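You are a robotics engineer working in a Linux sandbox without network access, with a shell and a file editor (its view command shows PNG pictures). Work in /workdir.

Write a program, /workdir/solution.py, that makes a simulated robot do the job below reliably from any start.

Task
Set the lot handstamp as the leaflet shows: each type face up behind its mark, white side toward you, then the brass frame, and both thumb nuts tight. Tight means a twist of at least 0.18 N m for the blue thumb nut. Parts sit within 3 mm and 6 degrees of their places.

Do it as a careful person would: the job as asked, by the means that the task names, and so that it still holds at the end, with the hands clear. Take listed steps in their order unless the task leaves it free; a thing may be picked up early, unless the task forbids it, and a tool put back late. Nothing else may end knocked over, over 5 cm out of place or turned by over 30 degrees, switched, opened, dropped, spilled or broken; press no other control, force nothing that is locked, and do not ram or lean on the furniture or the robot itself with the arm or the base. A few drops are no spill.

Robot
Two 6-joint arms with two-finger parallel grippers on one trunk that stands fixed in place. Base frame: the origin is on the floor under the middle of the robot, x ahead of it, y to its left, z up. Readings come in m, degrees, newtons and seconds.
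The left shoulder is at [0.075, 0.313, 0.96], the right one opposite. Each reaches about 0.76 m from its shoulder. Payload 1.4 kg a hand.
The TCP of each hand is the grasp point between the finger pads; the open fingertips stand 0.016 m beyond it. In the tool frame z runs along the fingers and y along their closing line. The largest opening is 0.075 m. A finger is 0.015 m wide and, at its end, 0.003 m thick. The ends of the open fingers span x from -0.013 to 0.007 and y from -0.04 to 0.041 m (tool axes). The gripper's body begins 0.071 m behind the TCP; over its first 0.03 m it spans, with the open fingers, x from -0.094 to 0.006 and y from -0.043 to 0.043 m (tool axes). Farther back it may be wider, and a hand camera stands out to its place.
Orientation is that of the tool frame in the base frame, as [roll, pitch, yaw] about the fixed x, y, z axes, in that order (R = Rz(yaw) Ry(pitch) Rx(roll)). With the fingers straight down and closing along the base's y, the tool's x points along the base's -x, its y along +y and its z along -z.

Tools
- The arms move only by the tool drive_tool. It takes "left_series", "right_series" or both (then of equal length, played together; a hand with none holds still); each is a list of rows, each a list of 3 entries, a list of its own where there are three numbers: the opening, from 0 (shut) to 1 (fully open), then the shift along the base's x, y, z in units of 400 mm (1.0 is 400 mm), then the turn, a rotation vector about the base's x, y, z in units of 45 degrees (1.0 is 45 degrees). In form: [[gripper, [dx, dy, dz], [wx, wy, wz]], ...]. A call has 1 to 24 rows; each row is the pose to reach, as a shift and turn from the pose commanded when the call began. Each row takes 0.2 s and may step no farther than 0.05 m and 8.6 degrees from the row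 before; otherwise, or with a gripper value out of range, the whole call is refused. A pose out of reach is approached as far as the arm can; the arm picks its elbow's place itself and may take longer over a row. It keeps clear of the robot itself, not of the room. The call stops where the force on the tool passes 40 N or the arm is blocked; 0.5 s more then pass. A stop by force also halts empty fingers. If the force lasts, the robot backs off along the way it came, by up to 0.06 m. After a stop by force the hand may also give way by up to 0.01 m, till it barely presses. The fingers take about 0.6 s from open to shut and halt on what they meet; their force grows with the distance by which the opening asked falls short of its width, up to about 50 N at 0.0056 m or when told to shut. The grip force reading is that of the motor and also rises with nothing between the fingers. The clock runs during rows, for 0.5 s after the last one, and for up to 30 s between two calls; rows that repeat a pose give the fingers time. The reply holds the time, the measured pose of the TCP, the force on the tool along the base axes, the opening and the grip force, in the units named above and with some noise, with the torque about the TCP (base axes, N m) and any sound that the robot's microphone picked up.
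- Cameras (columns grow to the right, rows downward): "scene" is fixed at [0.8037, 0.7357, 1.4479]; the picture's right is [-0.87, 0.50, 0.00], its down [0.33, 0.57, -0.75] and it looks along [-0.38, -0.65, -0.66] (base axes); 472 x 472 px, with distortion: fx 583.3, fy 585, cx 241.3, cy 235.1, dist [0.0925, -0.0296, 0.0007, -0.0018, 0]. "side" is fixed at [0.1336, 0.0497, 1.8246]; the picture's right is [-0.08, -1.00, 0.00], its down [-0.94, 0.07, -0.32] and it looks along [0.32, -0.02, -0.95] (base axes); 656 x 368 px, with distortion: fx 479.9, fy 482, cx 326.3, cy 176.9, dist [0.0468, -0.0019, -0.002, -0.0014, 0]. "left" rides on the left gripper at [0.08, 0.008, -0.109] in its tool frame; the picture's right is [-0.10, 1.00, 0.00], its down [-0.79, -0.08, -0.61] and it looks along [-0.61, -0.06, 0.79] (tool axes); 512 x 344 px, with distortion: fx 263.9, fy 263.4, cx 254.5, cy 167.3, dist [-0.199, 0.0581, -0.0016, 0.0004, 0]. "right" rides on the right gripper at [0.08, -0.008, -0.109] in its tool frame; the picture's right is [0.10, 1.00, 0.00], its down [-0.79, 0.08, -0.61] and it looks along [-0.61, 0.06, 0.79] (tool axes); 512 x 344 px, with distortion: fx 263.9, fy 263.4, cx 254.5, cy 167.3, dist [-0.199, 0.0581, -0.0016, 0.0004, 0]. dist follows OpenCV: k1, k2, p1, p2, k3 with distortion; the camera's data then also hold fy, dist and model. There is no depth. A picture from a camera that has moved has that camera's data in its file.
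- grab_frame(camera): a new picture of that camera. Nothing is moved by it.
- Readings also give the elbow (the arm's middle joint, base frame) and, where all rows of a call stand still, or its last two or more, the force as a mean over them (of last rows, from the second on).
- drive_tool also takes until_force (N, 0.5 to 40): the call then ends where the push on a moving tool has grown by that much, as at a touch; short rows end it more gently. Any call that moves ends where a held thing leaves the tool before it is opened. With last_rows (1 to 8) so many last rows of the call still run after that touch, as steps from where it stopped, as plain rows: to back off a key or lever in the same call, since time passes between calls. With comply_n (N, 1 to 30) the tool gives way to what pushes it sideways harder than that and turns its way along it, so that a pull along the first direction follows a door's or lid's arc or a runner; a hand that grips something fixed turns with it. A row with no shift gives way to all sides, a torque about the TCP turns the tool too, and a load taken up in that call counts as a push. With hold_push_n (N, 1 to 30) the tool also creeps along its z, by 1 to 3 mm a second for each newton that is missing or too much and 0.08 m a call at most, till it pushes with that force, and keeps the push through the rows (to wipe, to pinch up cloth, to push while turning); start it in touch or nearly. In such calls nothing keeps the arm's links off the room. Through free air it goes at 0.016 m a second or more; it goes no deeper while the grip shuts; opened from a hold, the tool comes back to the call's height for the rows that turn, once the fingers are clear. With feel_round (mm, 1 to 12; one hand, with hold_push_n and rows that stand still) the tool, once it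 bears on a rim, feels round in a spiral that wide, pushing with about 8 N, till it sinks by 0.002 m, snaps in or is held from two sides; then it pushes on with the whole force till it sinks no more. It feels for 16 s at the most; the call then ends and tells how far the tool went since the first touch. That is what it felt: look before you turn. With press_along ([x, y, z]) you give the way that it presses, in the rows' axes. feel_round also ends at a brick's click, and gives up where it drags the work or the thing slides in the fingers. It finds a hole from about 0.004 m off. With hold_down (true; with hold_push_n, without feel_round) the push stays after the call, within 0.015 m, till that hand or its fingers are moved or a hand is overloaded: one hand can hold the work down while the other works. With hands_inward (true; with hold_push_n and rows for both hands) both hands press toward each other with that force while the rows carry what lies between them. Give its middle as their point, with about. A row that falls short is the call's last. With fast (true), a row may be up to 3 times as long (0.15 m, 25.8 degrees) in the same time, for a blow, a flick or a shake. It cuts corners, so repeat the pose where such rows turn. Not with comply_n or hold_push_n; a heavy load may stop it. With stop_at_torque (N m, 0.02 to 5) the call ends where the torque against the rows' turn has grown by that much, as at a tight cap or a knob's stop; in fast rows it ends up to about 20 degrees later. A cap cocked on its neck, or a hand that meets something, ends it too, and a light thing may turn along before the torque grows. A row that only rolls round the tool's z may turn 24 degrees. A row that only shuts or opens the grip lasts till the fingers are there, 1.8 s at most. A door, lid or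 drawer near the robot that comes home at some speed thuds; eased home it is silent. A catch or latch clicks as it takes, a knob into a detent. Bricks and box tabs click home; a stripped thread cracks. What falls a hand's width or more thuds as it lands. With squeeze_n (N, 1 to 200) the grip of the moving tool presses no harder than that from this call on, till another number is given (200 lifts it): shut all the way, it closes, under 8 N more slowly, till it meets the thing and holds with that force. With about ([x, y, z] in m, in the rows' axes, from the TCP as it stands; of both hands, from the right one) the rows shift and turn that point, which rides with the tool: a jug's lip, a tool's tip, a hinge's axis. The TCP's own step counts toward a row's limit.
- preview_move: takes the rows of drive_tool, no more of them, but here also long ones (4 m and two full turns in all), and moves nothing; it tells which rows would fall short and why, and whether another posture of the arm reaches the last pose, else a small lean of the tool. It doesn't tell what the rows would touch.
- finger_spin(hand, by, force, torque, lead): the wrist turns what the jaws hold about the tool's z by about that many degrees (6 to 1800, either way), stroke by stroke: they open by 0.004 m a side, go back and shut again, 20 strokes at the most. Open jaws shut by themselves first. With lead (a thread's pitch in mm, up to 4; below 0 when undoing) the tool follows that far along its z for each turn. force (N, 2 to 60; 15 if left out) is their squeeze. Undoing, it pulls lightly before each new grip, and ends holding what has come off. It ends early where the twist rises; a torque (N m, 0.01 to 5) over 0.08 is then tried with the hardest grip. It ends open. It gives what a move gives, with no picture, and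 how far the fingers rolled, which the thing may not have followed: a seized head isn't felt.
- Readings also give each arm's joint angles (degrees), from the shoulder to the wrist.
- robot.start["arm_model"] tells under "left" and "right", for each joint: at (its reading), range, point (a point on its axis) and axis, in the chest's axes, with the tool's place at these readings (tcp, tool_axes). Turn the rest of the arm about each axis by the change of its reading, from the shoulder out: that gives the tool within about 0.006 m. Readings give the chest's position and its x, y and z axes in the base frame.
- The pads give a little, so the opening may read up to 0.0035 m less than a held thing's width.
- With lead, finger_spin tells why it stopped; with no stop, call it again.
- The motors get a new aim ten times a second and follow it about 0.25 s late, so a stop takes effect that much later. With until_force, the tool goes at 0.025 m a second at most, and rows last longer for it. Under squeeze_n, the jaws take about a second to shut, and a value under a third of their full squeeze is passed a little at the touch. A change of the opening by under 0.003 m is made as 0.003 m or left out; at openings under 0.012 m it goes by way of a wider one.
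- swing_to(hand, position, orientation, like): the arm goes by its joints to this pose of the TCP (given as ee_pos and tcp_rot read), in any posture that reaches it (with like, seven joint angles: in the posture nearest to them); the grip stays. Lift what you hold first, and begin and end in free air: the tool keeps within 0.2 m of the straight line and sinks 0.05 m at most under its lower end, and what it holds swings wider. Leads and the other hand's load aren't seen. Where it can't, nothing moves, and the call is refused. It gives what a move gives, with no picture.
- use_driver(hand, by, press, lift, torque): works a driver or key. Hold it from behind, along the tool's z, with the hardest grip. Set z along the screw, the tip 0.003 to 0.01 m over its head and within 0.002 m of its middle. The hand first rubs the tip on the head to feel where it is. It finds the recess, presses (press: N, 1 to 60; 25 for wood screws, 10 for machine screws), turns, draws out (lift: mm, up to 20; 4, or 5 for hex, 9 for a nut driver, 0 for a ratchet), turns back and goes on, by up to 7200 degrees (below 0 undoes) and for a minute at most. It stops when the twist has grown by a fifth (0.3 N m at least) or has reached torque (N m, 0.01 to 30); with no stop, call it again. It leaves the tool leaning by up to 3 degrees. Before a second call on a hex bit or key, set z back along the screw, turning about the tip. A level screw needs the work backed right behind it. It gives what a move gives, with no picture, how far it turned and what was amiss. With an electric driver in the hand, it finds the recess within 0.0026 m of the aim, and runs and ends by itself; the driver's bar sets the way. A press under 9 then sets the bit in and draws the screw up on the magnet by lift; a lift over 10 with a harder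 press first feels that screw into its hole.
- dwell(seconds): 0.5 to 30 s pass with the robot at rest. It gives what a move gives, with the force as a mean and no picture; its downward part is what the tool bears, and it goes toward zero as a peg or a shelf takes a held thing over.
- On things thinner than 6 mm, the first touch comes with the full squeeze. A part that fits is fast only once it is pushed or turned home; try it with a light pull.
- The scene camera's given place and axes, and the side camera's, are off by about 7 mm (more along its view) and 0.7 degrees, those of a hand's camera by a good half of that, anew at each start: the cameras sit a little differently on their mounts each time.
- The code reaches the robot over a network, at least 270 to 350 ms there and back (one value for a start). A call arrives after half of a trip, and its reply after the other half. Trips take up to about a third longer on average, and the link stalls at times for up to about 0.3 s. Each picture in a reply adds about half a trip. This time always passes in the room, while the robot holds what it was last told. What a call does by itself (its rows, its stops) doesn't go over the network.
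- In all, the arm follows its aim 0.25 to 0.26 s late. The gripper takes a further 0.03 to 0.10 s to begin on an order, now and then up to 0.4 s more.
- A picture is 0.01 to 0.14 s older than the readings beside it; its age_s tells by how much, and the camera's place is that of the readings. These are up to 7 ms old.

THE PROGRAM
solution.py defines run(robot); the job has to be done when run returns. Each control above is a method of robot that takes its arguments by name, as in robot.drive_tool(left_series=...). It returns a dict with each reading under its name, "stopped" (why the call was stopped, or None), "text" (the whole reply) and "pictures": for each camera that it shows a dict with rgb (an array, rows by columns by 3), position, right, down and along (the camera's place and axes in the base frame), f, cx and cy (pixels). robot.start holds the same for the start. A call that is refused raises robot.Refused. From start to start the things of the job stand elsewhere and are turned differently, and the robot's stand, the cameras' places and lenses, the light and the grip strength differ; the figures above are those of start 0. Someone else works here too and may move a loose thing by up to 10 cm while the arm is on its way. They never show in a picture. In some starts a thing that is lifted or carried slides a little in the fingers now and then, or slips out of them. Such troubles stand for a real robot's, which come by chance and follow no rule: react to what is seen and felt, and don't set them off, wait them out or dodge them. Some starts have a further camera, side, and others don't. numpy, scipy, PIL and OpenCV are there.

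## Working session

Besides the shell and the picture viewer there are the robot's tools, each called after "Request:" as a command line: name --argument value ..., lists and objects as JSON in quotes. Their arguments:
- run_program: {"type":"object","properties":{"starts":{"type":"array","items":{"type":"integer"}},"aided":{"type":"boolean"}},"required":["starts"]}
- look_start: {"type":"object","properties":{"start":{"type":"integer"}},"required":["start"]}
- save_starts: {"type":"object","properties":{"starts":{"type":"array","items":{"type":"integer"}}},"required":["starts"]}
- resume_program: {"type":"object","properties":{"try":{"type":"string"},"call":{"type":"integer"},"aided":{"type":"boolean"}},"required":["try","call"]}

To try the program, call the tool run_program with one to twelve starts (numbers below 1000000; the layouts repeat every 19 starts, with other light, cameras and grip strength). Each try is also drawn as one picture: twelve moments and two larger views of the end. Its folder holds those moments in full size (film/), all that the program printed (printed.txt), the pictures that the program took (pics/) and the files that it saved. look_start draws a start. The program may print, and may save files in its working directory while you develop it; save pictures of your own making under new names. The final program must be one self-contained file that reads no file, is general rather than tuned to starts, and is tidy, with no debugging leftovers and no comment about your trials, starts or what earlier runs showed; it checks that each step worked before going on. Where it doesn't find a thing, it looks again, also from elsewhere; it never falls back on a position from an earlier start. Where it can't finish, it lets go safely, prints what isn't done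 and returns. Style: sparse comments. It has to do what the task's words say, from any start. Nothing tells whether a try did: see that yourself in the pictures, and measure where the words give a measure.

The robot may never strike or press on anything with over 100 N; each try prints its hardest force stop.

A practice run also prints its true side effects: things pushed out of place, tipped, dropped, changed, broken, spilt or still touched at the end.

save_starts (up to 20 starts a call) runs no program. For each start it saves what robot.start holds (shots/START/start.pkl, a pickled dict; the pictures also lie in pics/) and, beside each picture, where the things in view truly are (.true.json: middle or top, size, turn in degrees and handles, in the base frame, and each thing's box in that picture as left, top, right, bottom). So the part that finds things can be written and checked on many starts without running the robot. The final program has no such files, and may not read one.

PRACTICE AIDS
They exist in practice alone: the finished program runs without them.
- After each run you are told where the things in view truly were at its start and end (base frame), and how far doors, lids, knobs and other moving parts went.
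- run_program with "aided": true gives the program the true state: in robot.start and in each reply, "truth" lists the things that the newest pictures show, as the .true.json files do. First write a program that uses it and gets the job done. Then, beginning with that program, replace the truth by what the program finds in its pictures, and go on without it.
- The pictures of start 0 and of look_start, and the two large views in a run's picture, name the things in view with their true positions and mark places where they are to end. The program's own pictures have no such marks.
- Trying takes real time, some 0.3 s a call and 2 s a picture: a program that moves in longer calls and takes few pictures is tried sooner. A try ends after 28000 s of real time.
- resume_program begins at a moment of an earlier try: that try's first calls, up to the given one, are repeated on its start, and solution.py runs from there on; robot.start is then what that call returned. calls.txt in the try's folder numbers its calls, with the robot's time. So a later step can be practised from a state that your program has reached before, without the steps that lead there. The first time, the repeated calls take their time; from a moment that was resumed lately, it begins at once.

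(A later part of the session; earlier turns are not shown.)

```bash
cd /workdir; wc -l src/*.py; cat src/a_geom.py src/b_model.py
```

```text
    81 src/a_geom.py
   251 src/b_model.py
   262 src/c_vision.py
   172 src/c_vision2.py
   250 src/d_arm.py
   111 src/dev.py
    73 src/e_plan.py
   327 src/f_bench.py
   484 src/g_job.py
    23 src/x1.py
    20 src/x2.py
    14 src/x3.py
    23 src/x4.py
    26 src/x5.py
    21 src/x6.py
    16 src/x7.py
     5 src/x8.py
    13 src/x9.py
  2172 total
"""Sets the lot handstamp: eight types, the brass frame and two thumb nuts.

Lengths are in mm. The work frame lies on the stamp board under the middle of
the block, with x away from the robot, y to its left and z up.
"""
import functools
import itertools
import operator

import cv2
import numpy as np
from numpy.linalg import inv, norm, solve
from scipy.optimize import linear_sum_assignment
from scipy.spatial.transform import Rotation

DEG = np.pi / 180
X, Y, Z = np.eye(3)
by_first = operator.itemgetter(0)


class Trouble(Exception):
    """A step did not work and has to be begun anew."""


# ---------------------------------------------------------------- geometry

def turn(vector):
    return Rotation.from_rotvec(vector).as_matrix()


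def pose(place=(0, 0, 0), axes=np.eye(3)):
    T = np.eye(4)
    T[:3, :3], T[:3, 3] = axes, place
    return T


def yawed(place, degrees):
    return pose(place, turn(Z * degrees * DEG))


def yaw_of(T):
    return np.arctan2(T[..., 1, 0], T[..., 0, 0]) / DEG


def shifted(T, shift):
    return pose(shift) @ T


def nudged(T, step):
    """T after a shift and a turn about its own origin, both in outer axes."""
    return pose(T[:3, 3] + step[:3], turn(step[3:]) @ T[:3, :3])


def gap(A, B):
    """The step that nudges B into A."""
    R = A[..., :3, :3] @ np.swapaxes(B[..., :3, :3], -1, -2)
    angle = Rotation.from_matrix(R.reshape(-1, 3, 3)).as_rotvec().reshape(R.shape[:-1])
    return np.concatenate([A[..., :3, 3] - B[..., :3, 3], angle], -1)


def carried(T, points):
    return points @ np.swapaxes(T[..., :3, :3], -1, -2) + T[..., None, :3, 3]


def skew(v):
    return np.cross(np.eye(3), v)


def lever(arm):
    """Maps a step of one point to the step of a point rigidly `arm` away."""
    return np.block([[np.eye(3), -skew(arm)], [np.zeros((3, 3)), np.eye(3)]])


def spread(mm, degrees):
    return np.diag(np.r_[np.broadcast_to(mm, 3), np.broadcast_to(degrees, 3) * DEG] ** 2)


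def unit(v):
    return v / (norm(v, axis=-1, keepdims=True) + 1e-12)


# ------------------------------------------------------------------- model

LINE = 'LOT47293'
PITCH, TYPE_WIDTH, SLOT_END = 14.2, 13.8, 56.8
SLOT_FLOOR, BLOCK_TOP, STUD_TOP, STUD_Y = 16.0, 25.0, 43.0, 94.0
TYPE_TOP, FACE, FRAME_THICK, NUT_THICK = 33.5, 34.7, 8.0, 13.0
TABLE = -12.0
RACKS = [(-45, 1), (17, 1), (-45, -1)]
RACK_PLACES = np.array([(x, side * y) for x, side in RACKS for y in (173, 217, 261, 305)], float)
LEVELS = (0, TABLE, 12, SLOT_FLOOR, BLOCK_TOP, BLOCK_TOP + FRAME_THICK)
NUT, FRAME, UNREAD = 'thumb nut', 'brass frame', 'type ?'

# Strokes of the type faces, as (y, x) pairs.
GLYPHS = {
    'L': [[(-4.4, 6), (-4.4, -6), (4.4, -6)]],
    'O': [[(-2.2, 6), (2.2, 6), (4.4, 3.6), (4.4, -3.6), (2.2, -6), (-2.2, -6), (-4.4, -3.6),
           (-4.4, 3.6), (-2.2, 6)]],
    'T': [[(-4.4, 6), (4.4, 6)], [(0, 6), (0, -6)]],
    'E': [[(4.4, 6), (-4.4, 6), (-4.4, -6), (4.4, -6)], [(-4.4, 0), (2.4, 0)]],
    'F': [[(4.4, 6), (-4.4, 6), (-4.4, -6)], [(-4.4, 0), (2.4, 0)]],
    '1': [[(-3, 3.2), (0, 6), (0, -6)], [(-3.2, -6), (3.2, -6)]],
    '2': [[(-4.4, 3.5), (-2, 6), (2, 6), (4.4, 3.5), (3.5, 1), (-4.4, -6), (4.4, -6)]],
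    '3': [[(-4.4, 6), (4.4, 6), (0, 1), (4.4, -1), (4.4, -4), (2.2, -6), (-4.4, -6)]],
    '4': [[(2.2, -6), (2.2, 6), (-4.4, -2.2), (4.4, -2.2)]],
    '5': [[(4.4, 6), (-4.4, 6), (-4.4, 0.8), (2.4, 0.8), (4.4, -1.2), (4.4, -4), (2.2, -6),
           (-4.4, -6)]],
    '7': [[(-4.4, 6), (4.4, 6), (-2, -6)]],
    '9': [[(4.4, 0), (-2.2, 0), (-4.4, 2), (-4.4, 4), (-2.2, 6), (2.2, 6), (4.4, 4), (4.4, -3),
           (1.5, -6), (-3, -6)]],
}

# Rough colours of upward faces and of flanks.
COLOURS = {
    'table': [(200, 175, 100), (200, 175, 100)], 'board': [(175, 167, 142), (135, 120, 85)],
    'type': [(36, 38, 42), (28, 30, 33)], 'label': [(200, 200, 195), (200, 200, 195)],
    'red': [(200, 70, 45), (150, 45, 30)], 'metal': [(150, 155, 162), (125, 120, 95)],
    'wood': [(135, 100, 72), (115, 84, 55)], 'rail': [(160, 128, 95), (115, 88, 62)],
    'cradle': [(68, 76, 86), (25, 27, 30)], 'paper': [(215, 215, 212), (200, 202, 198)],
    'brass': [(140, 108, 22), (125, 85, 12)], 'nut': [(32, 64, 150), (26, 53, 125)],
    'hole': [(12, 24, 60), (12, 24, 60)], 'unsure': [(85, 92, 100), (85, 92, 100)],
}
MATERIALS = list(COLOURS)
TABLE_TOP, UNSURE, METAL, BLACK = (MATERIALS.index(m) for m in ('table', 'unsure', 'metal', 'type'))
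LOG_COLOURS = np.log(np.array(list(COLOURS.values()), float))
CORNERS = np.array(list(itertools.product((-1, 1), repeat=3)), float)
BOX_EDGES = np.array([(i, j) for i in range(8) for j in range(i) if bin(i ^ j).count('1') == 1])


def box(xs, ys, zs, material='unsure', T=np.eye(4)):
    """A box from its spans; a single number stands for a span of plus and minus that."""
    spans = np.array([(-s, s) if np.isscalar(s) else s for s in (xs, ys, zs)], float)
    return T @ pose(spans.mean(1)), np.abs(np.diff(spans)[:, 0]) / 2, MATERIALS.index(material)


def prism(radius, sides, zs, material, place=(0, 0, 0)):
    return [box(radius, radius * np.tan(np.pi / sides), zs, material, yawed(place, a))
            for a in np.arange(0, 180, 360 / sides)]


class Boxes:
    def __init__(self, boxes):
        self.T, self.half, self.material = (np.array(column) for column in zip(*boxes))

    def __len__(self):
        return len(self.T)

    def placed(self, T):
        return list(zip(T @ self.T, self.half, self.material))

    def around(self, point, reach):
        """The boxes near a point, and those that are large."""
        near = norm(np.maximum(np.abs(self.origins(point)) - self.half, 0), axis=1) < reach
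        keep = near | (self.half.max(1) > 130)
        return Boxes(zip(self.T[keep], self.half[keep], self.material[keep]))

    def local(self, vectors):
        axes = self.T[:, :3, :3].transpose(1, 0, 2).reshape(3, -1).astype(np.float32)
        return (vectors.astype(np.float32) @ axes).reshape(len(vectors), len(self), 3)

    def origins(self, point):
        return np.einsum('mji,mj->mi', self.T[:, :3, :3], point - self.T[:, :3, 3]).astype(np.float32)

    def cast(self, origin, rays):
        """Range, box and outward normal of what each ray meets first."""
        d = self.local(rays)
        rate = 1 / np.where(np.abs(d) < 1e-9, np.float32(1e-9), d)
        middle, reach = -self.origins(origin) * rate, np.abs(rate) * self.half.astype(np.float32)
        lo, hi = middle - reach, middle + reach
        enter = np.maximum(np.maximum(lo[..., 0], lo[..., 1]), lo[..., 2])
        leave = np.minimum(np.minimum(hi[..., 0], hi[..., 1]), hi[..., 2])
        enter = np.where((enter <= leave) & (enter > 0), enter, np.inf)
        each, first = np.arange(len(rays)), enter.argmin(1)
        axis = lo[each, first].argmax(1)
        return enter[each, first], first, -self.T[first, :3, axis] * np.sign(d[each, first, axis])[:, None]

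    def distance(self, points):
        """Signed distance from each point to the nearest box."""
        d = np.abs(self.local(points) + self.origins(np.zeros(3))) - self.half.astype(np.float32)
        deepest = np.maximum(np.maximum(d[..., 0], d[..., 1]), d[..., 2])
        d = np.maximum(d, 0) ** 2
        return (np.sqrt(d[..., 0] + d[..., 1] + d[..., 2]) + np.minimum(deepest, 0)).min(1)

    def tops(self, points):
        """Height of the highest of these upright boxes under or over each point."""
        inside = (np.abs(self.local(points) + self.origins(np.zeros(3))) < self.half)[..., :2].all(-1)
        return np.where(inside, self.T[:, 2, 3] + self.half[:, 2], -np.inf).max(1)

    def skin(self, spacing):
        """Points on the outside, their outward normals as long as their areas, and their materials."""
        rows = []
        for T, half, material in zip(self.T, self.half, self.material):
            counts = np.ceil(2 * half / spacing)
            axes = [(2 * np.arange(n) + 1 - n) * h / n for n, h in zip(counts, half)]
            for k, s in itertools.product(range(3), (-1, 1)):
                points = carried(T, np.array(list(itertools.product(*axes[:k], [s * half[k]], *axes[k + 1:]))))
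                normal = s * T[:3, k] * np.prod(np.delete(2 * half / counts, k))
                rows += [(*point, *normal, material) for point in points]
        rows = np.array(rows)
        rows = rows[self.distance(rows[:, :3] + 0.1 * unit(rows[:, 3:6])) > 0.05]
        return rows[:, :3], rows[:, 3:6], rows[:, 6].astype(int)


class Body:
    """A rigid thing: how it looks, what it fills, and where it is believed to be."""

    def __init__(self, name, kind, looks, solid, T, doubt):
        self.name, self.kind = name, kind
        self.looks, self.solid = Boxes(looks), Boxes(solid)
        self.T, self.doubt = T, doubt
        self.holder = None
        self.seated = self.sure = False
        self.visits = 0
        self.print_edges = np.empty((0, 2, 3))

    def skin(self):
        return self.looks.skin(5 if self.kind == 'frame' else 2.5)

    def outline(self):
        """Points along the edges, in the body's own frame."""
        ends = carried(self.solid.T, self.solid.half[:, None] * CORNERS)[:, BOX_EDGES].reshape(-1, 2, 3)
        points = np.vstack([np.linspace(a, b, int(norm(b - a) / 10) + 2) for a, b in ends])
        return points[np.unique(np.round(points / 4), axis=0, return_index=True)[1]]

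    @property
    def middle(self):
        return carried(self.T, self.outline).mean(0)

    @property
    def standing_type(self):
        return self.kind == 'type' and self.T[2, 2] > 0.9

    def attitudes(self):
        """The ways it may lie, as poses over a point of the ground under its middle."""
        turns = [90 * X, -90 * X, 99.3 * Y, -99.3 * Y] if self.kind == 'type' else [0 * X]
        for R in (turn(vector * DEG) for vector in turns):
            points = self.outline @ R.T
            yield pose(-np.r_[(points.min(0) + points.max(0))[:2] / 2, points[:, 2].min()], R)


def make_board():
    looks = [box((-200, 500), (-340, 800), (-50, TABLE), 'table'),
             box((-75.5, 207), 329, (TABLE, 0), 'board')]
    for s in (-1, 1):
        looks += [box(33.4, (s * 113.2, s * 120.8), (0, 10), 'cradle'),
                  box((85.5, 143.5), (s * 80 - 218, s * 80 - 208), (0, 12), 'rail')]
        looks += [box((k * 26, k * 33.4), (s * 83.3, s * 113.2), (0, 10), 'cradle') for k in (-1, 1)]
        looks += [box((x + s * 12.7, x + s * 17.8), (k * 158, k * 320), (0, 3), 'rail') for x, k in RACKS]
    carton = box((25, 400), (368, 800), (TABLE, 185))
    return Body('board', 'fixed', looks, looks + [carton], pose(), spread(0.01, 0.002))


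def make_leaflet():
    sheet = box((0, 3), (-92, 328.5), (0, 297), 'paper', pose((66.5, 0, 2), turn(Y * 15 * DEG)))
    looks = [sheet, box((71.5, 200), (-92, 328.5), (0, 4)), box((65.5, 70.5), (-92, 328.5), (0, 0.7))]
    return Body('leaflet', 'fixed', looks, [sheet, box((110, 205), (-92, 328.5), (0, 170))],
                pose(), spread((0.7, 0.7, 0.3), 0.15))


def make_block():
    top = (SLOT_FLOOR, BLOCK_TOP - 0.2)
    solid = [box(24.5, 111.5, (0, SLOT_FLOOR), 'wood')]
    looks = [box((-22.8, -12.4), 57, (top[1], BLOCK_TOP), 'paper')]
    for s in (-1, 1):
        solid += [box((s * 12.4, s * 24), 110.4, top, 'metal'),
                  box(12.4, (s * 56.8, s * 110.4), top, 'metal')]
        solid += prism(2.6, 8, (top[1], STUD_TOP), 'unsure', (0, s * STUD_Y, 0))
        looks += [box((s * 12.38, s * 12.4), 56.8, top, 'wood'), box(12.4, (s * 56.78, s * 56.8), top, 'wood')]
    return Body('block', 'fixed', solid + looks, solid, pose(), spread((0.5, 0.5, 0.05), (0.02, 0.02, 0.2)))


def make_type(glyph, T):
    foot = box(12, 6.9, (0, 9), 'type')
    looks = [foot, box(8, 6.9, (9, TYPE_TOP), 'type'), box((-8.15, -8), 6.1, (17.7, 32.4), 'label')]
    if glyph not in GLYPHS:
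        looks.append(box(7, 5.4, (TYPE_TOP, 35.3)))
    for stroke in GLYPHS.get(glyph, []):
        for (y0, x0), (y1, x1) in zip(stroke, stroke[1:]):
            looks.append(box((-0.7, np.hypot(x1 - x0, y1 - y0) + 0.7), 0.9, (TYPE_TOP, 35.3), 'red',
                             yawed((x0, y0, 0), np.arctan2(y1 - y0, x1 - x0) / DEG)))
    solid = [foot, box(8, 6.9, (9, TYPE_TOP)), box(7, 5.4, (TYPE_TOP, 35.5))]
    return Body('type ' + glyph, 'type', looks, solid, T, spread((1.5, 1.5, 0.7), (1.5, 1.5, 3)))


def make_frame(T):
    solid = []
    for s in (-1, 1):
        solid += [box((s * 9, s * 20), 110.4, (0, FRAME_THICK), 'brass'),
                  box(9, (s * 57.3, s * 110.4), (0, FRAME_THICK), 'brass')]
    return Body(FRAME, 'frame', solid, solid, T, spread((2, 2, 1), (1, 0.3, 1.5)))


def make_nut(T):
    solid = prism(13, 12, (3, NUT_THICK), 'nut') + prism(6, 8, (0, 3), 'unsure')
    looks = solid + prism(2.7, 8, (12, NUT_THICK + 0.02), 'hole')
    return Body(NUT, 'nut', looks, solid, T, spread((2, 2, 0.7), (1.5, 1.5, 5)))


# A finger's outline in the tool frame: x, thickness outward from its pad, z.
FINGER_OUTLINES = np.array([
    [(6.1, 24.8, -53.7), (5.9, 7.5, -11.5), (5.6, 2.9, 16.3), (4.2, 0.7, 17.6), (-7.3, 0, 14.5),
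     (-44, 1.7, -28.2)],
    [(5.8, 23.1, -49.1), (5.6, 7.5, -11.4), (5.5, 2.6, 16.3), (4.6, 0.1, 16.5), (-8.1, -0.2, 13.8),
     (-43.9, 1.5, -28.4)]])
# Sections across a finger: z, least x, thickness.
FINGER_SECTIONS = np.array([(16, -6.5, 2.7), (-12, -30, 7.5), (-29, -44, 14.5), (-54, -66, 25),
                            (-71, -80, 25)], float)


def finger_points(opening, levels, spacing):
    points = []
    for z in levels:
        back, thick = (np.interp(-z, -FINGER_SECTIONS[:, 0], FINGER_SECTIONS[:, k]) for k in (1, 2))
        for x in np.linspace(back, 6, int(np.ceil((6 - back) / spacing)) + 1):
            points += [(x, s * (opening / 2 + t), z) for s in (-1, 1) for t in (0, thick)]
    return np.array(points)


@functools.cache
def hand_balls(opening):
    """Centres and radii of balls that cover the hand, with more to spare farther from the tips."""
    tips = finger_points(opening, (16, 12, 8, 4, 0, -5, -10), 5)
    roots = finger_points(opening, (-18, -29, -42, -56), 14)
    palm = np.array(list(itertools.product(np.linspace(-84, -2, 5), np.linspace(-36, 36, 4), (-81, -95))))
    stalk = np.linspace((0, 0, -125), (80, 0, -112), 5)
    wrist = np.linspace((-44, 0, -125), (-44, 0, -240), 5)
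    parts = (tips, 0), (roots, 3), (palm, 14), (stalk, 24), (wrist, 44)
    return np.vstack([p for p, _ in parts]), np.concatenate([np.full(len(p), r) for p, r in parts])
```

```bash
cd /workdir; cat src/c_vision.py src/c_vision2.py
```

```text
# ------------------------------------------------------------------ vision

CONTRAST = np.array([[1 / 3, 1 / 3, 1 / 3], [2.5, 0, -2.5], [-2, 4, -2]])


class View:
    """A picture of a hand camera, with that camera's pose T."""

    def __init__(self, picture, T):
        self.T = T
        self.rgb = np.asarray(picture['rgb'])
        self.smooth = cv2.GaussianBlur(self.rgb.astype(np.float32), (0, 0), 0.5)
        self.focal = np.array([picture['f'], picture.get('fy', picture['f'])], float)
        self.centre = np.array([picture['cx'], picture['cy']], float)
        self.dist = np.array(picture.get('dist', np.zeros(5)), float)
        self.hidden = np.zeros(self.rgb.shape[:2], np.uint8)

    @property
    def place(self):
        return self.T[:3, 3]

    def project(self, points):
        p = (points - self.place) @ self.T[:3, :3]
        xy = p[..., :2] / np.maximum(p[..., 2:], 1)
        xy = xy / np.maximum(norm(xy, axis=-1, keepdims=True) / 3, 1)
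        x, y = xy[..., 0], xy[..., 1]
        k1, k2, p1, p2, k3 = self.dist
        r = x * x + y * y
        g = 1 + r * (k1 + r * (k2 + r * k3))
        return np.stack([x * g + 2 * p1 * x * y + p2 * (r + 2 * x * x),
                         y * g + 2 * p2 * x * y + p1 * (r + 2 * y * y)], -1) * self.focal + self.centre

    def rays(self, pixels):
        flat = ((np.asarray(pixels, float) - self.centre) / self.focal).reshape(-1, 1, 2)
        xy = cv2.undistortPointsIter(flat, np.eye(3), self.dist, None, None, (3, 30, 1e-9))[:, 0]
        return unit(np.c_[xy, np.ones(len(xy))]) @ self.T[:3, :3].T

    def on_level(self, pixels, z):
        rays = self.rays(pixels)
        return self.place + rays * ((z - self.place[2]) / np.minimum(rays[:, 2], -1e-3))[:, None]

    def shows(self, points, margin=4):
        uv = np.round(self.project(points)).astype(int)
        size = np.array(self.hidden.shape[::-1])
        inside = ((uv >= margin) & (uv < size - margin)).all(-1)
        uv = np.clip(uv, 0, size - 1)
        ahead = (points - self.place) @ self.T[:3, 2] > 30
        return inside & ahead & (self.hidden[uv[..., 1], uv[..., 0]] == 0)

    def hide_hand(self, tool, opening):
        fingers = finger_points(opening, np.linspace(16.5, -71, 22), 6)
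        palm = np.array(list(itertools.product(np.linspace(-94, 6, 9), np.linspace(-60, 60, 9), (-64, -100))))
        near = [fingers[(fingers[:, 1] * s > 0) & (np.abs(fingers[:, 2] - z) < 6.5)]
                for s in (-1, 1) for z in np.arange(12, -70, -7)]
        for points in near + [palm]:
            hull = cv2.convexHull(np.round(self.project(carried(tool, points))).astype(np.int32))
            cv2.fillConvexPoly(self.hidden, hull, 1)
        self.hidden = cv2.dilate(self.hidden, np.ones((5, 5), np.uint8))

    def sample(self, uv, image=None):
        uv = uv.astype(np.float32)
        return cv2.remap(self.smooth if image is None else image, uv[..., 0], uv[..., 1], cv2.INTER_CUBIC,
                         borderMode=cv2.BORDER_REPLICATE)

    def across(self, points, tangents):
        """Pixels of edge points, the edges' normals there, and pixels moved per mm."""
        uv = self.project(points)
        motion = np.stack([self.project(points + 0.01 * axis) - uv for axis in np.eye(3)], 1) / 0.01
        along = unit(np.einsum('nk,nkj->nj', tangents, motion))
        normal = np.c_[-along[:, 1], along[:, 0]]
        return uv, normal, np.einsum('nkj,nj->nk', motion, normal)

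    def seek(self, uv, normal, expected, shiny, reach):
        """Offsets along the normals to edges of the expected contrast, and their weights."""
        steps = np.arange(-reach - 2, reach + 2.01, 0.5)
        line = uv[:, None] + steps[None, :, None] * normal[:, None]
        side = np.c_[normal[:, 1], -normal[:, 0]][:, None]
        profile = sum(self.sample(line + k * side) for k in (-1, 0, 1)) / 3
        logs = np.log(np.maximum(profile, 0) + 8)
        found = (logs[:, 6:] - logs[:, :-6]) @ CONTRAST.T
        alike = (unit(found) * unit(expected)[:, None]).sum(2) > 0.4
        same_hue = (unit(found[..., 1:]) * unit(expected[:, 1:])[:, None]).sum(2) > 0.6
        good = (norm(found, axis=2) > 0.12) & (alike | shiny[:, None] & same_hue)
        slope = norm(profile[:, 4:-2] - profile[:, 2:-4], axis=2)
        before, here, after = slope[:, :-2], slope[:, 1:-1], slope[:, 2:]
        peak = (here >= before) & (here > after) & (here > 4) & good[:, 1:-1]
        offset = steps[4:-4] + 0.25 * (after - before) / np.maximum(2 * here - before - after, 1e-6)
        merit = np.minimum(here / (slope.max(1, keepdims=True) + 1e-6), 0.6)
        merit = np.where(peak, merit * np.exp(-0.85 * np.minimum((offset / reach) ** 2, 9)), 0)
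        each, best = np.arange(len(uv)), merit.argmax(1)
        weight = (merit[each, best] > 0) * np.minimum(here[each, best] / 25, 1)
        offset = np.where(weight > 0, offset[each, best], reach)
        middle = len(steps) // 2
        self.lit = profile[:, middle - 4:middle + 5].max((1, 2)) > 32
        return offset, weight


class Edges:
    """Points on those edges of some bodies that should show in a view."""

    def __init__(self, view, bodies, spacing=3.0, only=None):
        self.bodies = bodies
        wanted = np.array([only is None or body in only for body in bodies])
        scene = Boxes([b for body in bodies for b in body.looks.placed(body.T)])
        owner = np.repeat(np.arange(len(bodies)), [12 * len(body.looks) for body in bodies])
        ends = carried(scene.T, scene.half[:, None] * CORNERS)[:, BOX_EDGES].reshape(-1, 2, 3)
        start, span = ends[:, 0], ends[:, 1] - ends[:, 0]
        length = norm(span, axis=1)
        nearest = np.clip(((view.place - start) * span).sum(1) / length ** 2, 0, 1)
        distance = norm(start + span * nearest[:, None] - view.place, axis=1)
        count = np.minimum(length / distance * view.focal[0] / (spacing * (1 + (length > 30))), 70).astype(int)
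        count *= wanted[owner] & ~np.isin(scene.material, [TABLE_TOP, UNSURE]).repeat(12)
        edge = np.repeat(np.arange(len(count)), count)
        part = (np.arange(len(edge)) - np.repeat(np.cumsum(count) - count, count) + 0.5) / count[edge]
        points, tangents, owner = start[edge] + span[edge] * part[:, None], unit(span[edge]), owner[edge]
        for i in np.flatnonzero(wanted):
            printed = bodies[i].print_edges
            points = np.vstack([points, carried(bodies[i].T, printed[:, 0])])
            tangents = np.vstack([tangents, printed[:, 1] @ bodies[i].T[:3, :3].T])
            owner = np.r_[owner, np.full(len(printed), i)]
        some = np.flatnonzero(view.shows(points))
        sight = points[some] - view.place
        some = some[scene.cast(view.place, unit(sight))[0] > norm(sight, axis=1) - 0.4]
        rays = unit(points[some] - view.place)
        aside = unit(np.cross(rays, tangents[some]))
        colours, kinds = [], []
        for pixels in (-1.3, -0.15, 0.15, 1.3):
            reach, first, normal = scene.cast(view.place, rays + aside * pixels / view.focal[0])
            colours.append(LOG_COLOURS[scene.material[first], (normal[:, 2] < 0.7).astype(int)])
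            kinds.append(np.where(np.isfinite(reach), scene.material[first], UNSURE))
        colours, kinds = np.array(colours), np.array(kinds)
        expected = (colours[3] - colours[0]) @ CONTRAST.T
        expected[some >= len(edge)] = X
        keep = ((kinds[0] == kinds[1]) & (kinds[2] == kinds[3]) & (kinds != UNSURE).all(0)
                & (norm(colours[0] - colours[1], axis=1) < 0.6) & (norm(colours[2] - colours[3], axis=1) < 0.6)
                & (norm(expected, axis=1) > 0.45))
        some = some[keep]
        self.owner, self.expected = owner[some], expected[keep]
        self.shiny = ((kinds == METAL).any(0) & (kinds != BLACK).all(0))[keep]
        back = inv(np.array([body.T for body in bodies]))[self.owner]
        self.points = carried(back, points[some, None])[:, 0]
        self.tangents = (back[:, :3, :3] @ tangents[some, :, None])[..., 0]

    def __len__(self):
        return len(self.owner)

    def measure(self, view, poses, reach):
        """Offsets, weights, points, and each offset's change per mm that its point moves."""
        T = poses[self.owner]
        points = carried(T, self.points[:, None])[:, 0]
        uv, normal, rate = view.across(points, (T[:, :3, :3] @ self.tangents[..., None])[..., 0])
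        return *view.seek(uv, normal, self.expected, self.shiny, reach), points, rate


EDGE_WEIGHT = 2.5


def share_of(fits, lit, rate):
    """How many edge points could be judged, and the share that fit in the worse direction."""
    judged = fits | lit
    tells = unit(rate[:, :2]) ** 2
    return judged.sum(), ((fits @ tells + 2 * fits.sum() / max(judged.sum(), 1)) / (judged @ tells + 2)).min()


def align(view, edges, expected, doubt, reaches):
    """Moves the camera alone onto the edges; gives the share of them that fit."""
    poses = np.array([body.T for body in edges.bodies])
    for reach in reaches:
        offset, weight, points, rate = edges.measure(view, poses, reach)
        weight = EDGE_WEIGHT * weight / (1 + (offset / (0.3 * reach)) ** 2) * min(1, (3 / reach) ** 2)
        J = -np.c_[rate, np.cross(points - view.place, rate)]
        view.T = nudged(view.T, solve(J.T @ (J * weight[:, None]) + inv(doubt),
                                      J.T @ (weight * offset) + solve(doubt, gap(expected, view.T))))
    return share_of(np.abs(offset) < 1, view.lit, rate)[1]


def adjust(view, edges, expected, doubt, reaches):
    """Fits camera and bodies together.

    Gives the camera's doubt and, for each body in view, its pose, its doubt, how
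    many of its edge points were tried and the share that fit.
    """
    seen = np.unique(edges.owner)
    poses = np.array([body.T for body in edges.bodies])
    column = 6 + 6 * np.searchsorted(seen, edges.owner)[:, None] + np.arange(6)
    held = np.array([body.holder is not None for body in edges.bodies])
    before, first = poses.copy(), view.T.copy()
    for reach in reaches:
        offset, weight, points, rate = edges.measure(view, poses, reach)
        weight = EDGE_WEIGHT * weight / (1 + (offset / (0.3 * reach)) ** 2) * min(1, (3 / reach) ** 2)
        J = np.zeros((len(edges), 6 + 6 * len(seen)))
        J[:, :6] = -np.c_[rate, np.cross(points - view.place, rate)] * ~held[edges.owner, None]
        own = np.c_[rate, np.cross(points - poses[edges.owner, :3, 3], rate)]
        np.put_along_axis(J, column, own, 1)
        H, g = J.T @ (J * weight[:, None]), J.T @ (weight * offset)
        ride = view.T @ inv(first)
        priors = [(doubt, gap(expected, view.T))]
        priors += [(edges.bodies[i].doubt, gap(ride @ before[i] if held[i] else before[i], poses[i])) for i in seen]
        for k, (prior, pull) in enumerate(priors):
            part = slice(6 * k, 6 * k + 6)
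            H[part, part] += inv(prior)
            g[part] += solve(prior, pull)
        step = solve(H, g).reshape(-1, 6)
        ride = nudged(view.T, step[0]) @ inv(view.T)
        view.T = ride @ view.T
        for i, own_step in zip(seen, step[1:]):
            poses[i] = nudged(poses[i], own_step)
            if held[i]:
                poses[i] = ride @ poses[i]
    C = inv(H)
    fits = np.abs(offset) < 1
    found = {edges.bodies[i]: (poses[i], C[6 * k:6 * k + 6, 6 * k:6 * k + 6],
                               *share_of(*(a[edges.owner == i] for a in (fits, view.lit, rate))))
             for k, i in enumerate(seen, 1)}
    return C[:6, :6], found


def learn_marks(view, block):
    """Edge points of the marks printed along the slot, each with its tangent."""
    x, y = np.meshgrid(np.arange(-20.5, -14, 1.5), np.arange(-55, 55, 0.1), indexing='ij')
    points = np.stack([x, y, np.full_like(x, BLOCK_TOP)], -1)
    placed = carried(block.T, points)
    shade = np.log(np.maximum(view.sample(view.project(placed)).mean(-1), 1))
    slope = np.roll(shade, -4, 1) - np.roll(shade, 4, 1)
    steep = cv2.GaussianBlur(np.abs(slope), (9, 1), 0)
    peak = (steep >= cv2.dilate(steep, np.ones((1, 11)))) & (steep > 0.2) & view.shows(placed) & (np.abs(y) < 54)
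    return np.stack([points[peak], -np.sign(slope[peak])[:, None] * X], 1)


def fit_mount(shots, mount, mirror, rng):
    """Finds the camera's true place on the hand from the outlines of the fingers."""
    doubt = spread((3.5, 2.5, 4.5), 0.25)

    def outline(opening):
        points, tangents = [], []
        for corners, s in zip(FINGER_OUTLINES, (-mirror, mirror)):
            corners = corners * (1, s, 1) + (0, s * opening / 2, 0)
            for a, b, n in zip(corners, corners[1:], (24, 14, 2, 5, 24)):
                points.append(a + (b - a) * (np.arange(n)[:, None] + 1.5) / (n + 2))
                tangents.append(np.tile(unit(b - a) * s, (n, 1)))
        return np.vstack(points), np.vstack(tangents)

    def refine(T, reaches):
        for reach in reaches:
            H, g, score = inv(doubt), solve(doubt, gap(mount, T)), 0
            for view, opening in shots:
                view.T = T
                points, tangents = outline(opening)
                uv, normal, rate = view.across(points, tangents)
                brighter = np.tile(CONTRAST @ (1, 0.95, 0.8), (len(uv), 1))
                offset, weight = view.seek(uv, normal, brighter, np.zeros(len(uv), bool), reach)
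                weight = weight / (1 + (offset / (0.3 * reach)) ** 2) * (uv[:, 1] < 250)
                J = -np.c_[rate, np.cross(points - view.place, rate)]
                H, g = H + 4 * J.T @ (J * weight[:, None]), g + 4 * J.T @ (weight * offset)
                score += weight.mean() / len(shots)
            T = nudged(T, solve(H, g))
        return score, T

    tries = [refine(shifted(mount, rng.normal(0, (3, 2, 4))), (8, 5, 3, 2)) for _ in range(25)]
    return refine(max(tries, key=lambda t: t[0])[1], (2, 2))


# ----------------------------------------------------------------- finding

def camera_pose(picture):
    axes = np.transpose([picture[k] for k in ('right', 'down', 'along')])
    return pose(np.array(picture['position']) * 1000, Rotation.from_matrix(axes).as_matrix())


def red_spots(view, distance, most):
    """Pixels of the small red patches that may be type faces about that far away."""
    r, g, b = np.moveaxis(np.log(view.smooth + 10), -1, 0)
    scale = view.focal[0] / distance
    red = cv2.GaussianBlur(r - g - 0.35 * np.maximum(g - b, 0), (0, 0), max(3 * scale, 1))
    size = int(12 * scale) * 2 + 1
    rise = cv2.morphologyEx(red, cv2.MORPH_TOPHAT, np.ones((2 * size + 1,) * 2))
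    peak = (rise >= cv2.dilate(rise, np.ones((size, size)))) & (rise > 0.1) & (view.hidden == 0)
    rows, columns = np.nonzero(peak & (red > np.median(red) + 0.08))
    return np.c_[columns, rows][np.argsort(-rise[rows, columns])[:most]].astype(float)


def find_board(view, level=750):
    """How many rack places a picture shows filled, and the work frame that this gives."""
    pixels = red_spots(view, (view.place[2] - level) / max(-view.T[2, 2], 0.4), 50)
    if len(pixels) < 4:
        return 0, None
    spots = (view.on_level(pixels, level) - view.place)[:, :2] @ (1, 1j)
    places = RACK_PLACES @ (1, 1j)
    a, b = np.nonzero(np.triu(np.abs(places - places[:, None]) > 80))
    scale = (spots - spots[:, None])[..., None] / (places[b] - places[a])
    i, k, pair = np.nonzero((np.abs(np.abs(scale) - 1) < 0.15) & (np.abs(np.angle(scale)) < 30 * DEG))
    if not len(i):
        return 0, None
    guesses = spots[i, None] + scale[i, k, pair][:, None] * (places - places[a[pair], None])
    misses = np.abs(guesses[..., None] - spots)
    best = np.maximum(1 - (misses.min(2) / 14) ** 2, 0).sum(1).argmax()
    filled = misses[best].min(1) < 10
    scale, middle = np.polyfit(places[filled], spots[misses[best].argmin(1)[filled]], 1)
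    origin = view.place + np.array([middle.real, middle.imag, level - view.place[2]]) / abs(scale) - FACE * Z
    both_sides = np.ptp(RACK_PLACES[filled, 1]) > 300
    return filled.sum() * (1 if both_sides else 0.6), yawed(origin, np.angle(scale) / DEG)


def camera_guesses(view, doubt, marks, most=8):
    """Camera poses that put some expected type faces onto red patches."""
    expected, spots, guesses = view.T, red_spots(view, 250, 20), []
    marks = marks[view.shows(marks, -60)]
    if not len(spots) or not len(marks):
        return []
    uv = view.project(marks)
    rates = []
    for step in np.diag([0.1] * 3 + [1e-3] * 3):
        view.T = nudged(expected, step)
        rates.append((view.project(marks) - uv) / step.sum())
    view.T, J = expected, np.stack(rates, -1)
    for first in itertools.product(range(len(marks)), range(len(spots))):
        step, C, merit, pair, free = np.zeros(6), doubt, 0, first, np.ones((len(marks), len(spots)), bool)
        while True:
            miss = spots - (uv + J @ step)[:, None]
            S = inv(J @ C @ np.swapaxes(J, 1, 2) + 9 * np.eye(2))
            surprise = np.where(free, np.einsum('mni,mij,mnj->mn', miss, S, miss), np.inf)
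            m, n = pair or np.unravel_index(surprise.argmin(), surprise.shape)
            if surprise[m, n] > 14:
                break
            gain = C @ J[m].T @ S[m]
            step, C, merit = step + gain @ miss[m, n], C - gain @ J[m] @ C, merit + 14 - surprise[m, n]
            pair, free[m], free[:, n] = None, False, False
        if merit:
            guesses.append((-round(merit, 1), len(guesses), nudged(expected, step)))
    return [T for _, _, T in sorted({g[0]: g for g in guesses}.values())[:most]]


def board_tint(view, bodies):
    """The logarithms of the lit board's colour in a camera."""
    scene = Boxes([b for body in bodies for b in body.looks.placed(body.T)])
    rows, columns = (8 * index for index in np.nonzero(view.hidden[::8, ::8] == 0))
    reach, first, normal = scene.cast(view.place, view.rays(np.c_[columns, rows]))
    on_board = np.isfinite(reach) & (scene.material[first] == MATERIALS.index('board')) & (normal[:, 2] > 0.7)
    logs = np.log(view.smooth[rows[on_board], columns[on_board]] + 10)
    return np.median(logs[logs.mean(1) >= np.median(logs.mean(1))], 0)


def paints(view, tint):
    """How much each pixel looks like each material of the parts, from -1 to 1."""
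    r, g, b = np.moveaxis(np.log(view.smooth + 10) - tint, -1, 0)
    level = (r + g + b) / 3
    around = cv2.morphologyEx(level, cv2.MORPH_CLOSE, np.ones((61, 61)))
    red = (r - g - 0.35 * np.maximum(g - b, 0) - 0.25) / 0.15
    blue, brass = (b - g - 0.42) / 0.15, (g - b - 0.5) / 0.1
    black = np.minimum.reduce([(-0.9 - level) / 0.3, (around - level - 0.5) / 0.2, -blue, -brass, np.ones_like(r)])
    white = np.minimum((level + 1.1) / 0.3, (b - g - 0.03) / 0.06)
    maps = {'type': black, 'label': white, 'red': red, 'unsure': np.maximum(red, black / 2), 'nut': blue,
            'hole': blue, 'brass': brass}
    return np.clip([maps.get(material, 0 * r) for material in MATERIALS], -1, 1)


def likeness(view, paint, body, poses):
    """For each pose, the pixels that speak for a body there less those against, and all that it covers."""
    points, normals, materials = body.skin
    placed = carried(poses, points)
    sight = view.place - placed
    facing = (normals @ np.swapaxes(poses[:, :3, :3], 1, 2) * sight).sum(-1)
    pixels = np.maximum(facing, 0) / norm(sight, axis=-1) ** 3 * view.focal[0] ** 2 * view.shows(placed, 1)
    uv = np.clip(np.round(view.project(placed)).astype(int), 0, np.array(paint.shape[:0:-1]) - 1)
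    return (pixels * paint[materials, uv[..., 1], uv[..., 0]]).sum(1), pixels.sum(1)


def fit_shape(view, paint, body, seeds, attitude, sizes, rng):
    """Seeks the pose `seed @ attitude` that is most like the picture, by steps in the seed's own axes."""
    poses = np.array(seeds)
    for shrink in (1, 1, 0.6, 0.35, 0.2, 0.1, 0):
        support, covered = likeness(view, paint, body, poses @ attitude)
        k = support.argmax()
        steps = np.vstack([np.zeros(6), rng.normal(0, shrink, (60, 6)) * sizes])
        poses = poses[k] @ np.array([nudged(np.eye(4), step) for step in steps])
    return support[k], support[k] / (covered[k] + 1), poses[0] @ attitude


def patches(mask, least):
    """The middle pixels of a mask's patches, the largest first."""
    joined = cv2.morphologyEx(mask.astype(np.uint8), cv2.MORPH_CLOSE, np.ones((3, 3)))
    stats = cv2.connectedComponentsWithStats(joined)[2][1:]
    return [s[:2] + (s[2:4] - 1) / 2 for s in sorted(stats, key=lambda s: -s[4]) if s[4] >= least]


@functools.cache
def face_patterns(blur):
    patterns = []
    for strokes in GLYPHS.values():
        canvas = np.zeros((241, 241), np.uint8)
        cv2.polylines(canvas, [np.round(np.array(s) * 10 + 120).astype(np.int32) for s in strokes], False, 255, 20)
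        patterns.append(cv2.GaussianBlur(canvas.astype(np.float32), (0, 0), blur * 10)[44:197:4, 56:185:4].copy())
    return patterns


class Face:
    """What the top of an upright type near a place reads as, its white side included."""

    YAWS = np.arange(0, 360, 4)
    NAMES = np.array(['type ' + glyph for glyph in GLYPHS])
    GRID = 0.4 * np.moveaxis(np.mgrid[-29:30, -26:27, :1][..., 0], 0, -1)

    def __init__(self, view, place):
        red = view.smooth[..., 0] - view.smooth[..., 1]
        patterns = face_patterns(round(0.3 + 0.7 * norm(place - view.place) / view.focal[0], 1))
        self.turns = np.array([yawed(place, yaw) for yaw in self.YAWS])
        self.maps = np.array([[cv2.matchTemplate(patch, pattern, cv2.TM_CCOEFF_NORMED) for pattern in patterns]
                              for patch in (view.sample(view.project(carried(T, self.GRID)), red) for T in self.turns)])
        self.fits = self.maps.max((2, 3))
        self.fits += 0.05 * self.white_sides(view, self.best()[2][:3, 3])[:, None]
        self.name, self.fit, self.T = self.best()

    def best(self, allowed=True):
        """The name, fit and pose of the type that fits best."""
        k, g = np.unravel_index(np.where(allowed, self.fits, -1).argmax(), self.fits.shape)
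        shift = 0.4 * (np.array(np.unravel_index(self.maps[k, g].argmax(), self.maps.shape[2:])) - 10)
        return str(self.NAMES[g]), self.maps[k, g].max(), self.turns[k] @ pose((*shift, -FACE))

    def like(self, name, T, degrees):
        return (self.NAMES == name) & (np.abs((self.YAWS - yaw_of(T) + 180) % 360 - 180) < degrees)[:, None]

    def lead(self, name, T):
        """By how much a type of a name, turned as in a pose, fits better than any other."""
        return self.fits[self.like(name, T, 9)].max(initial=0) - self.fits[~self.like(name, T, 40)].max()

    def white_sides(self, view, foot):
        """For each yaw, from -1 to 1, how well the flank toward the camera agrees with it."""
        turns = np.array([yawed(foot, yaw) for yaw in self.YAWS])
        flank = carried(turns, np.array(list(itertools.product([-8], range(-4, 5, 2), range(10, 31, 2))), float))
        shade = np.log(view.sample(view.project(flank)).mean(-1).clip(0) + 10).reshape(len(turns), 5, -1)
        contrast = np.percentile(shade[..., 5:], 70, (1, 2)) - np.percentile(shade[..., :3], 30, (1, 2))
        facing = -turns[:, :3, 0] @ unit(view.place - foot - 25 * Z)
        white = np.clip((contrast - 0.6) / 0.3, -1, 1) * np.clip(5 * facing - 1, 0, 1) * view.shows(flank).all(1)
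        return white - np.roll(white, len(white) // 2)
```

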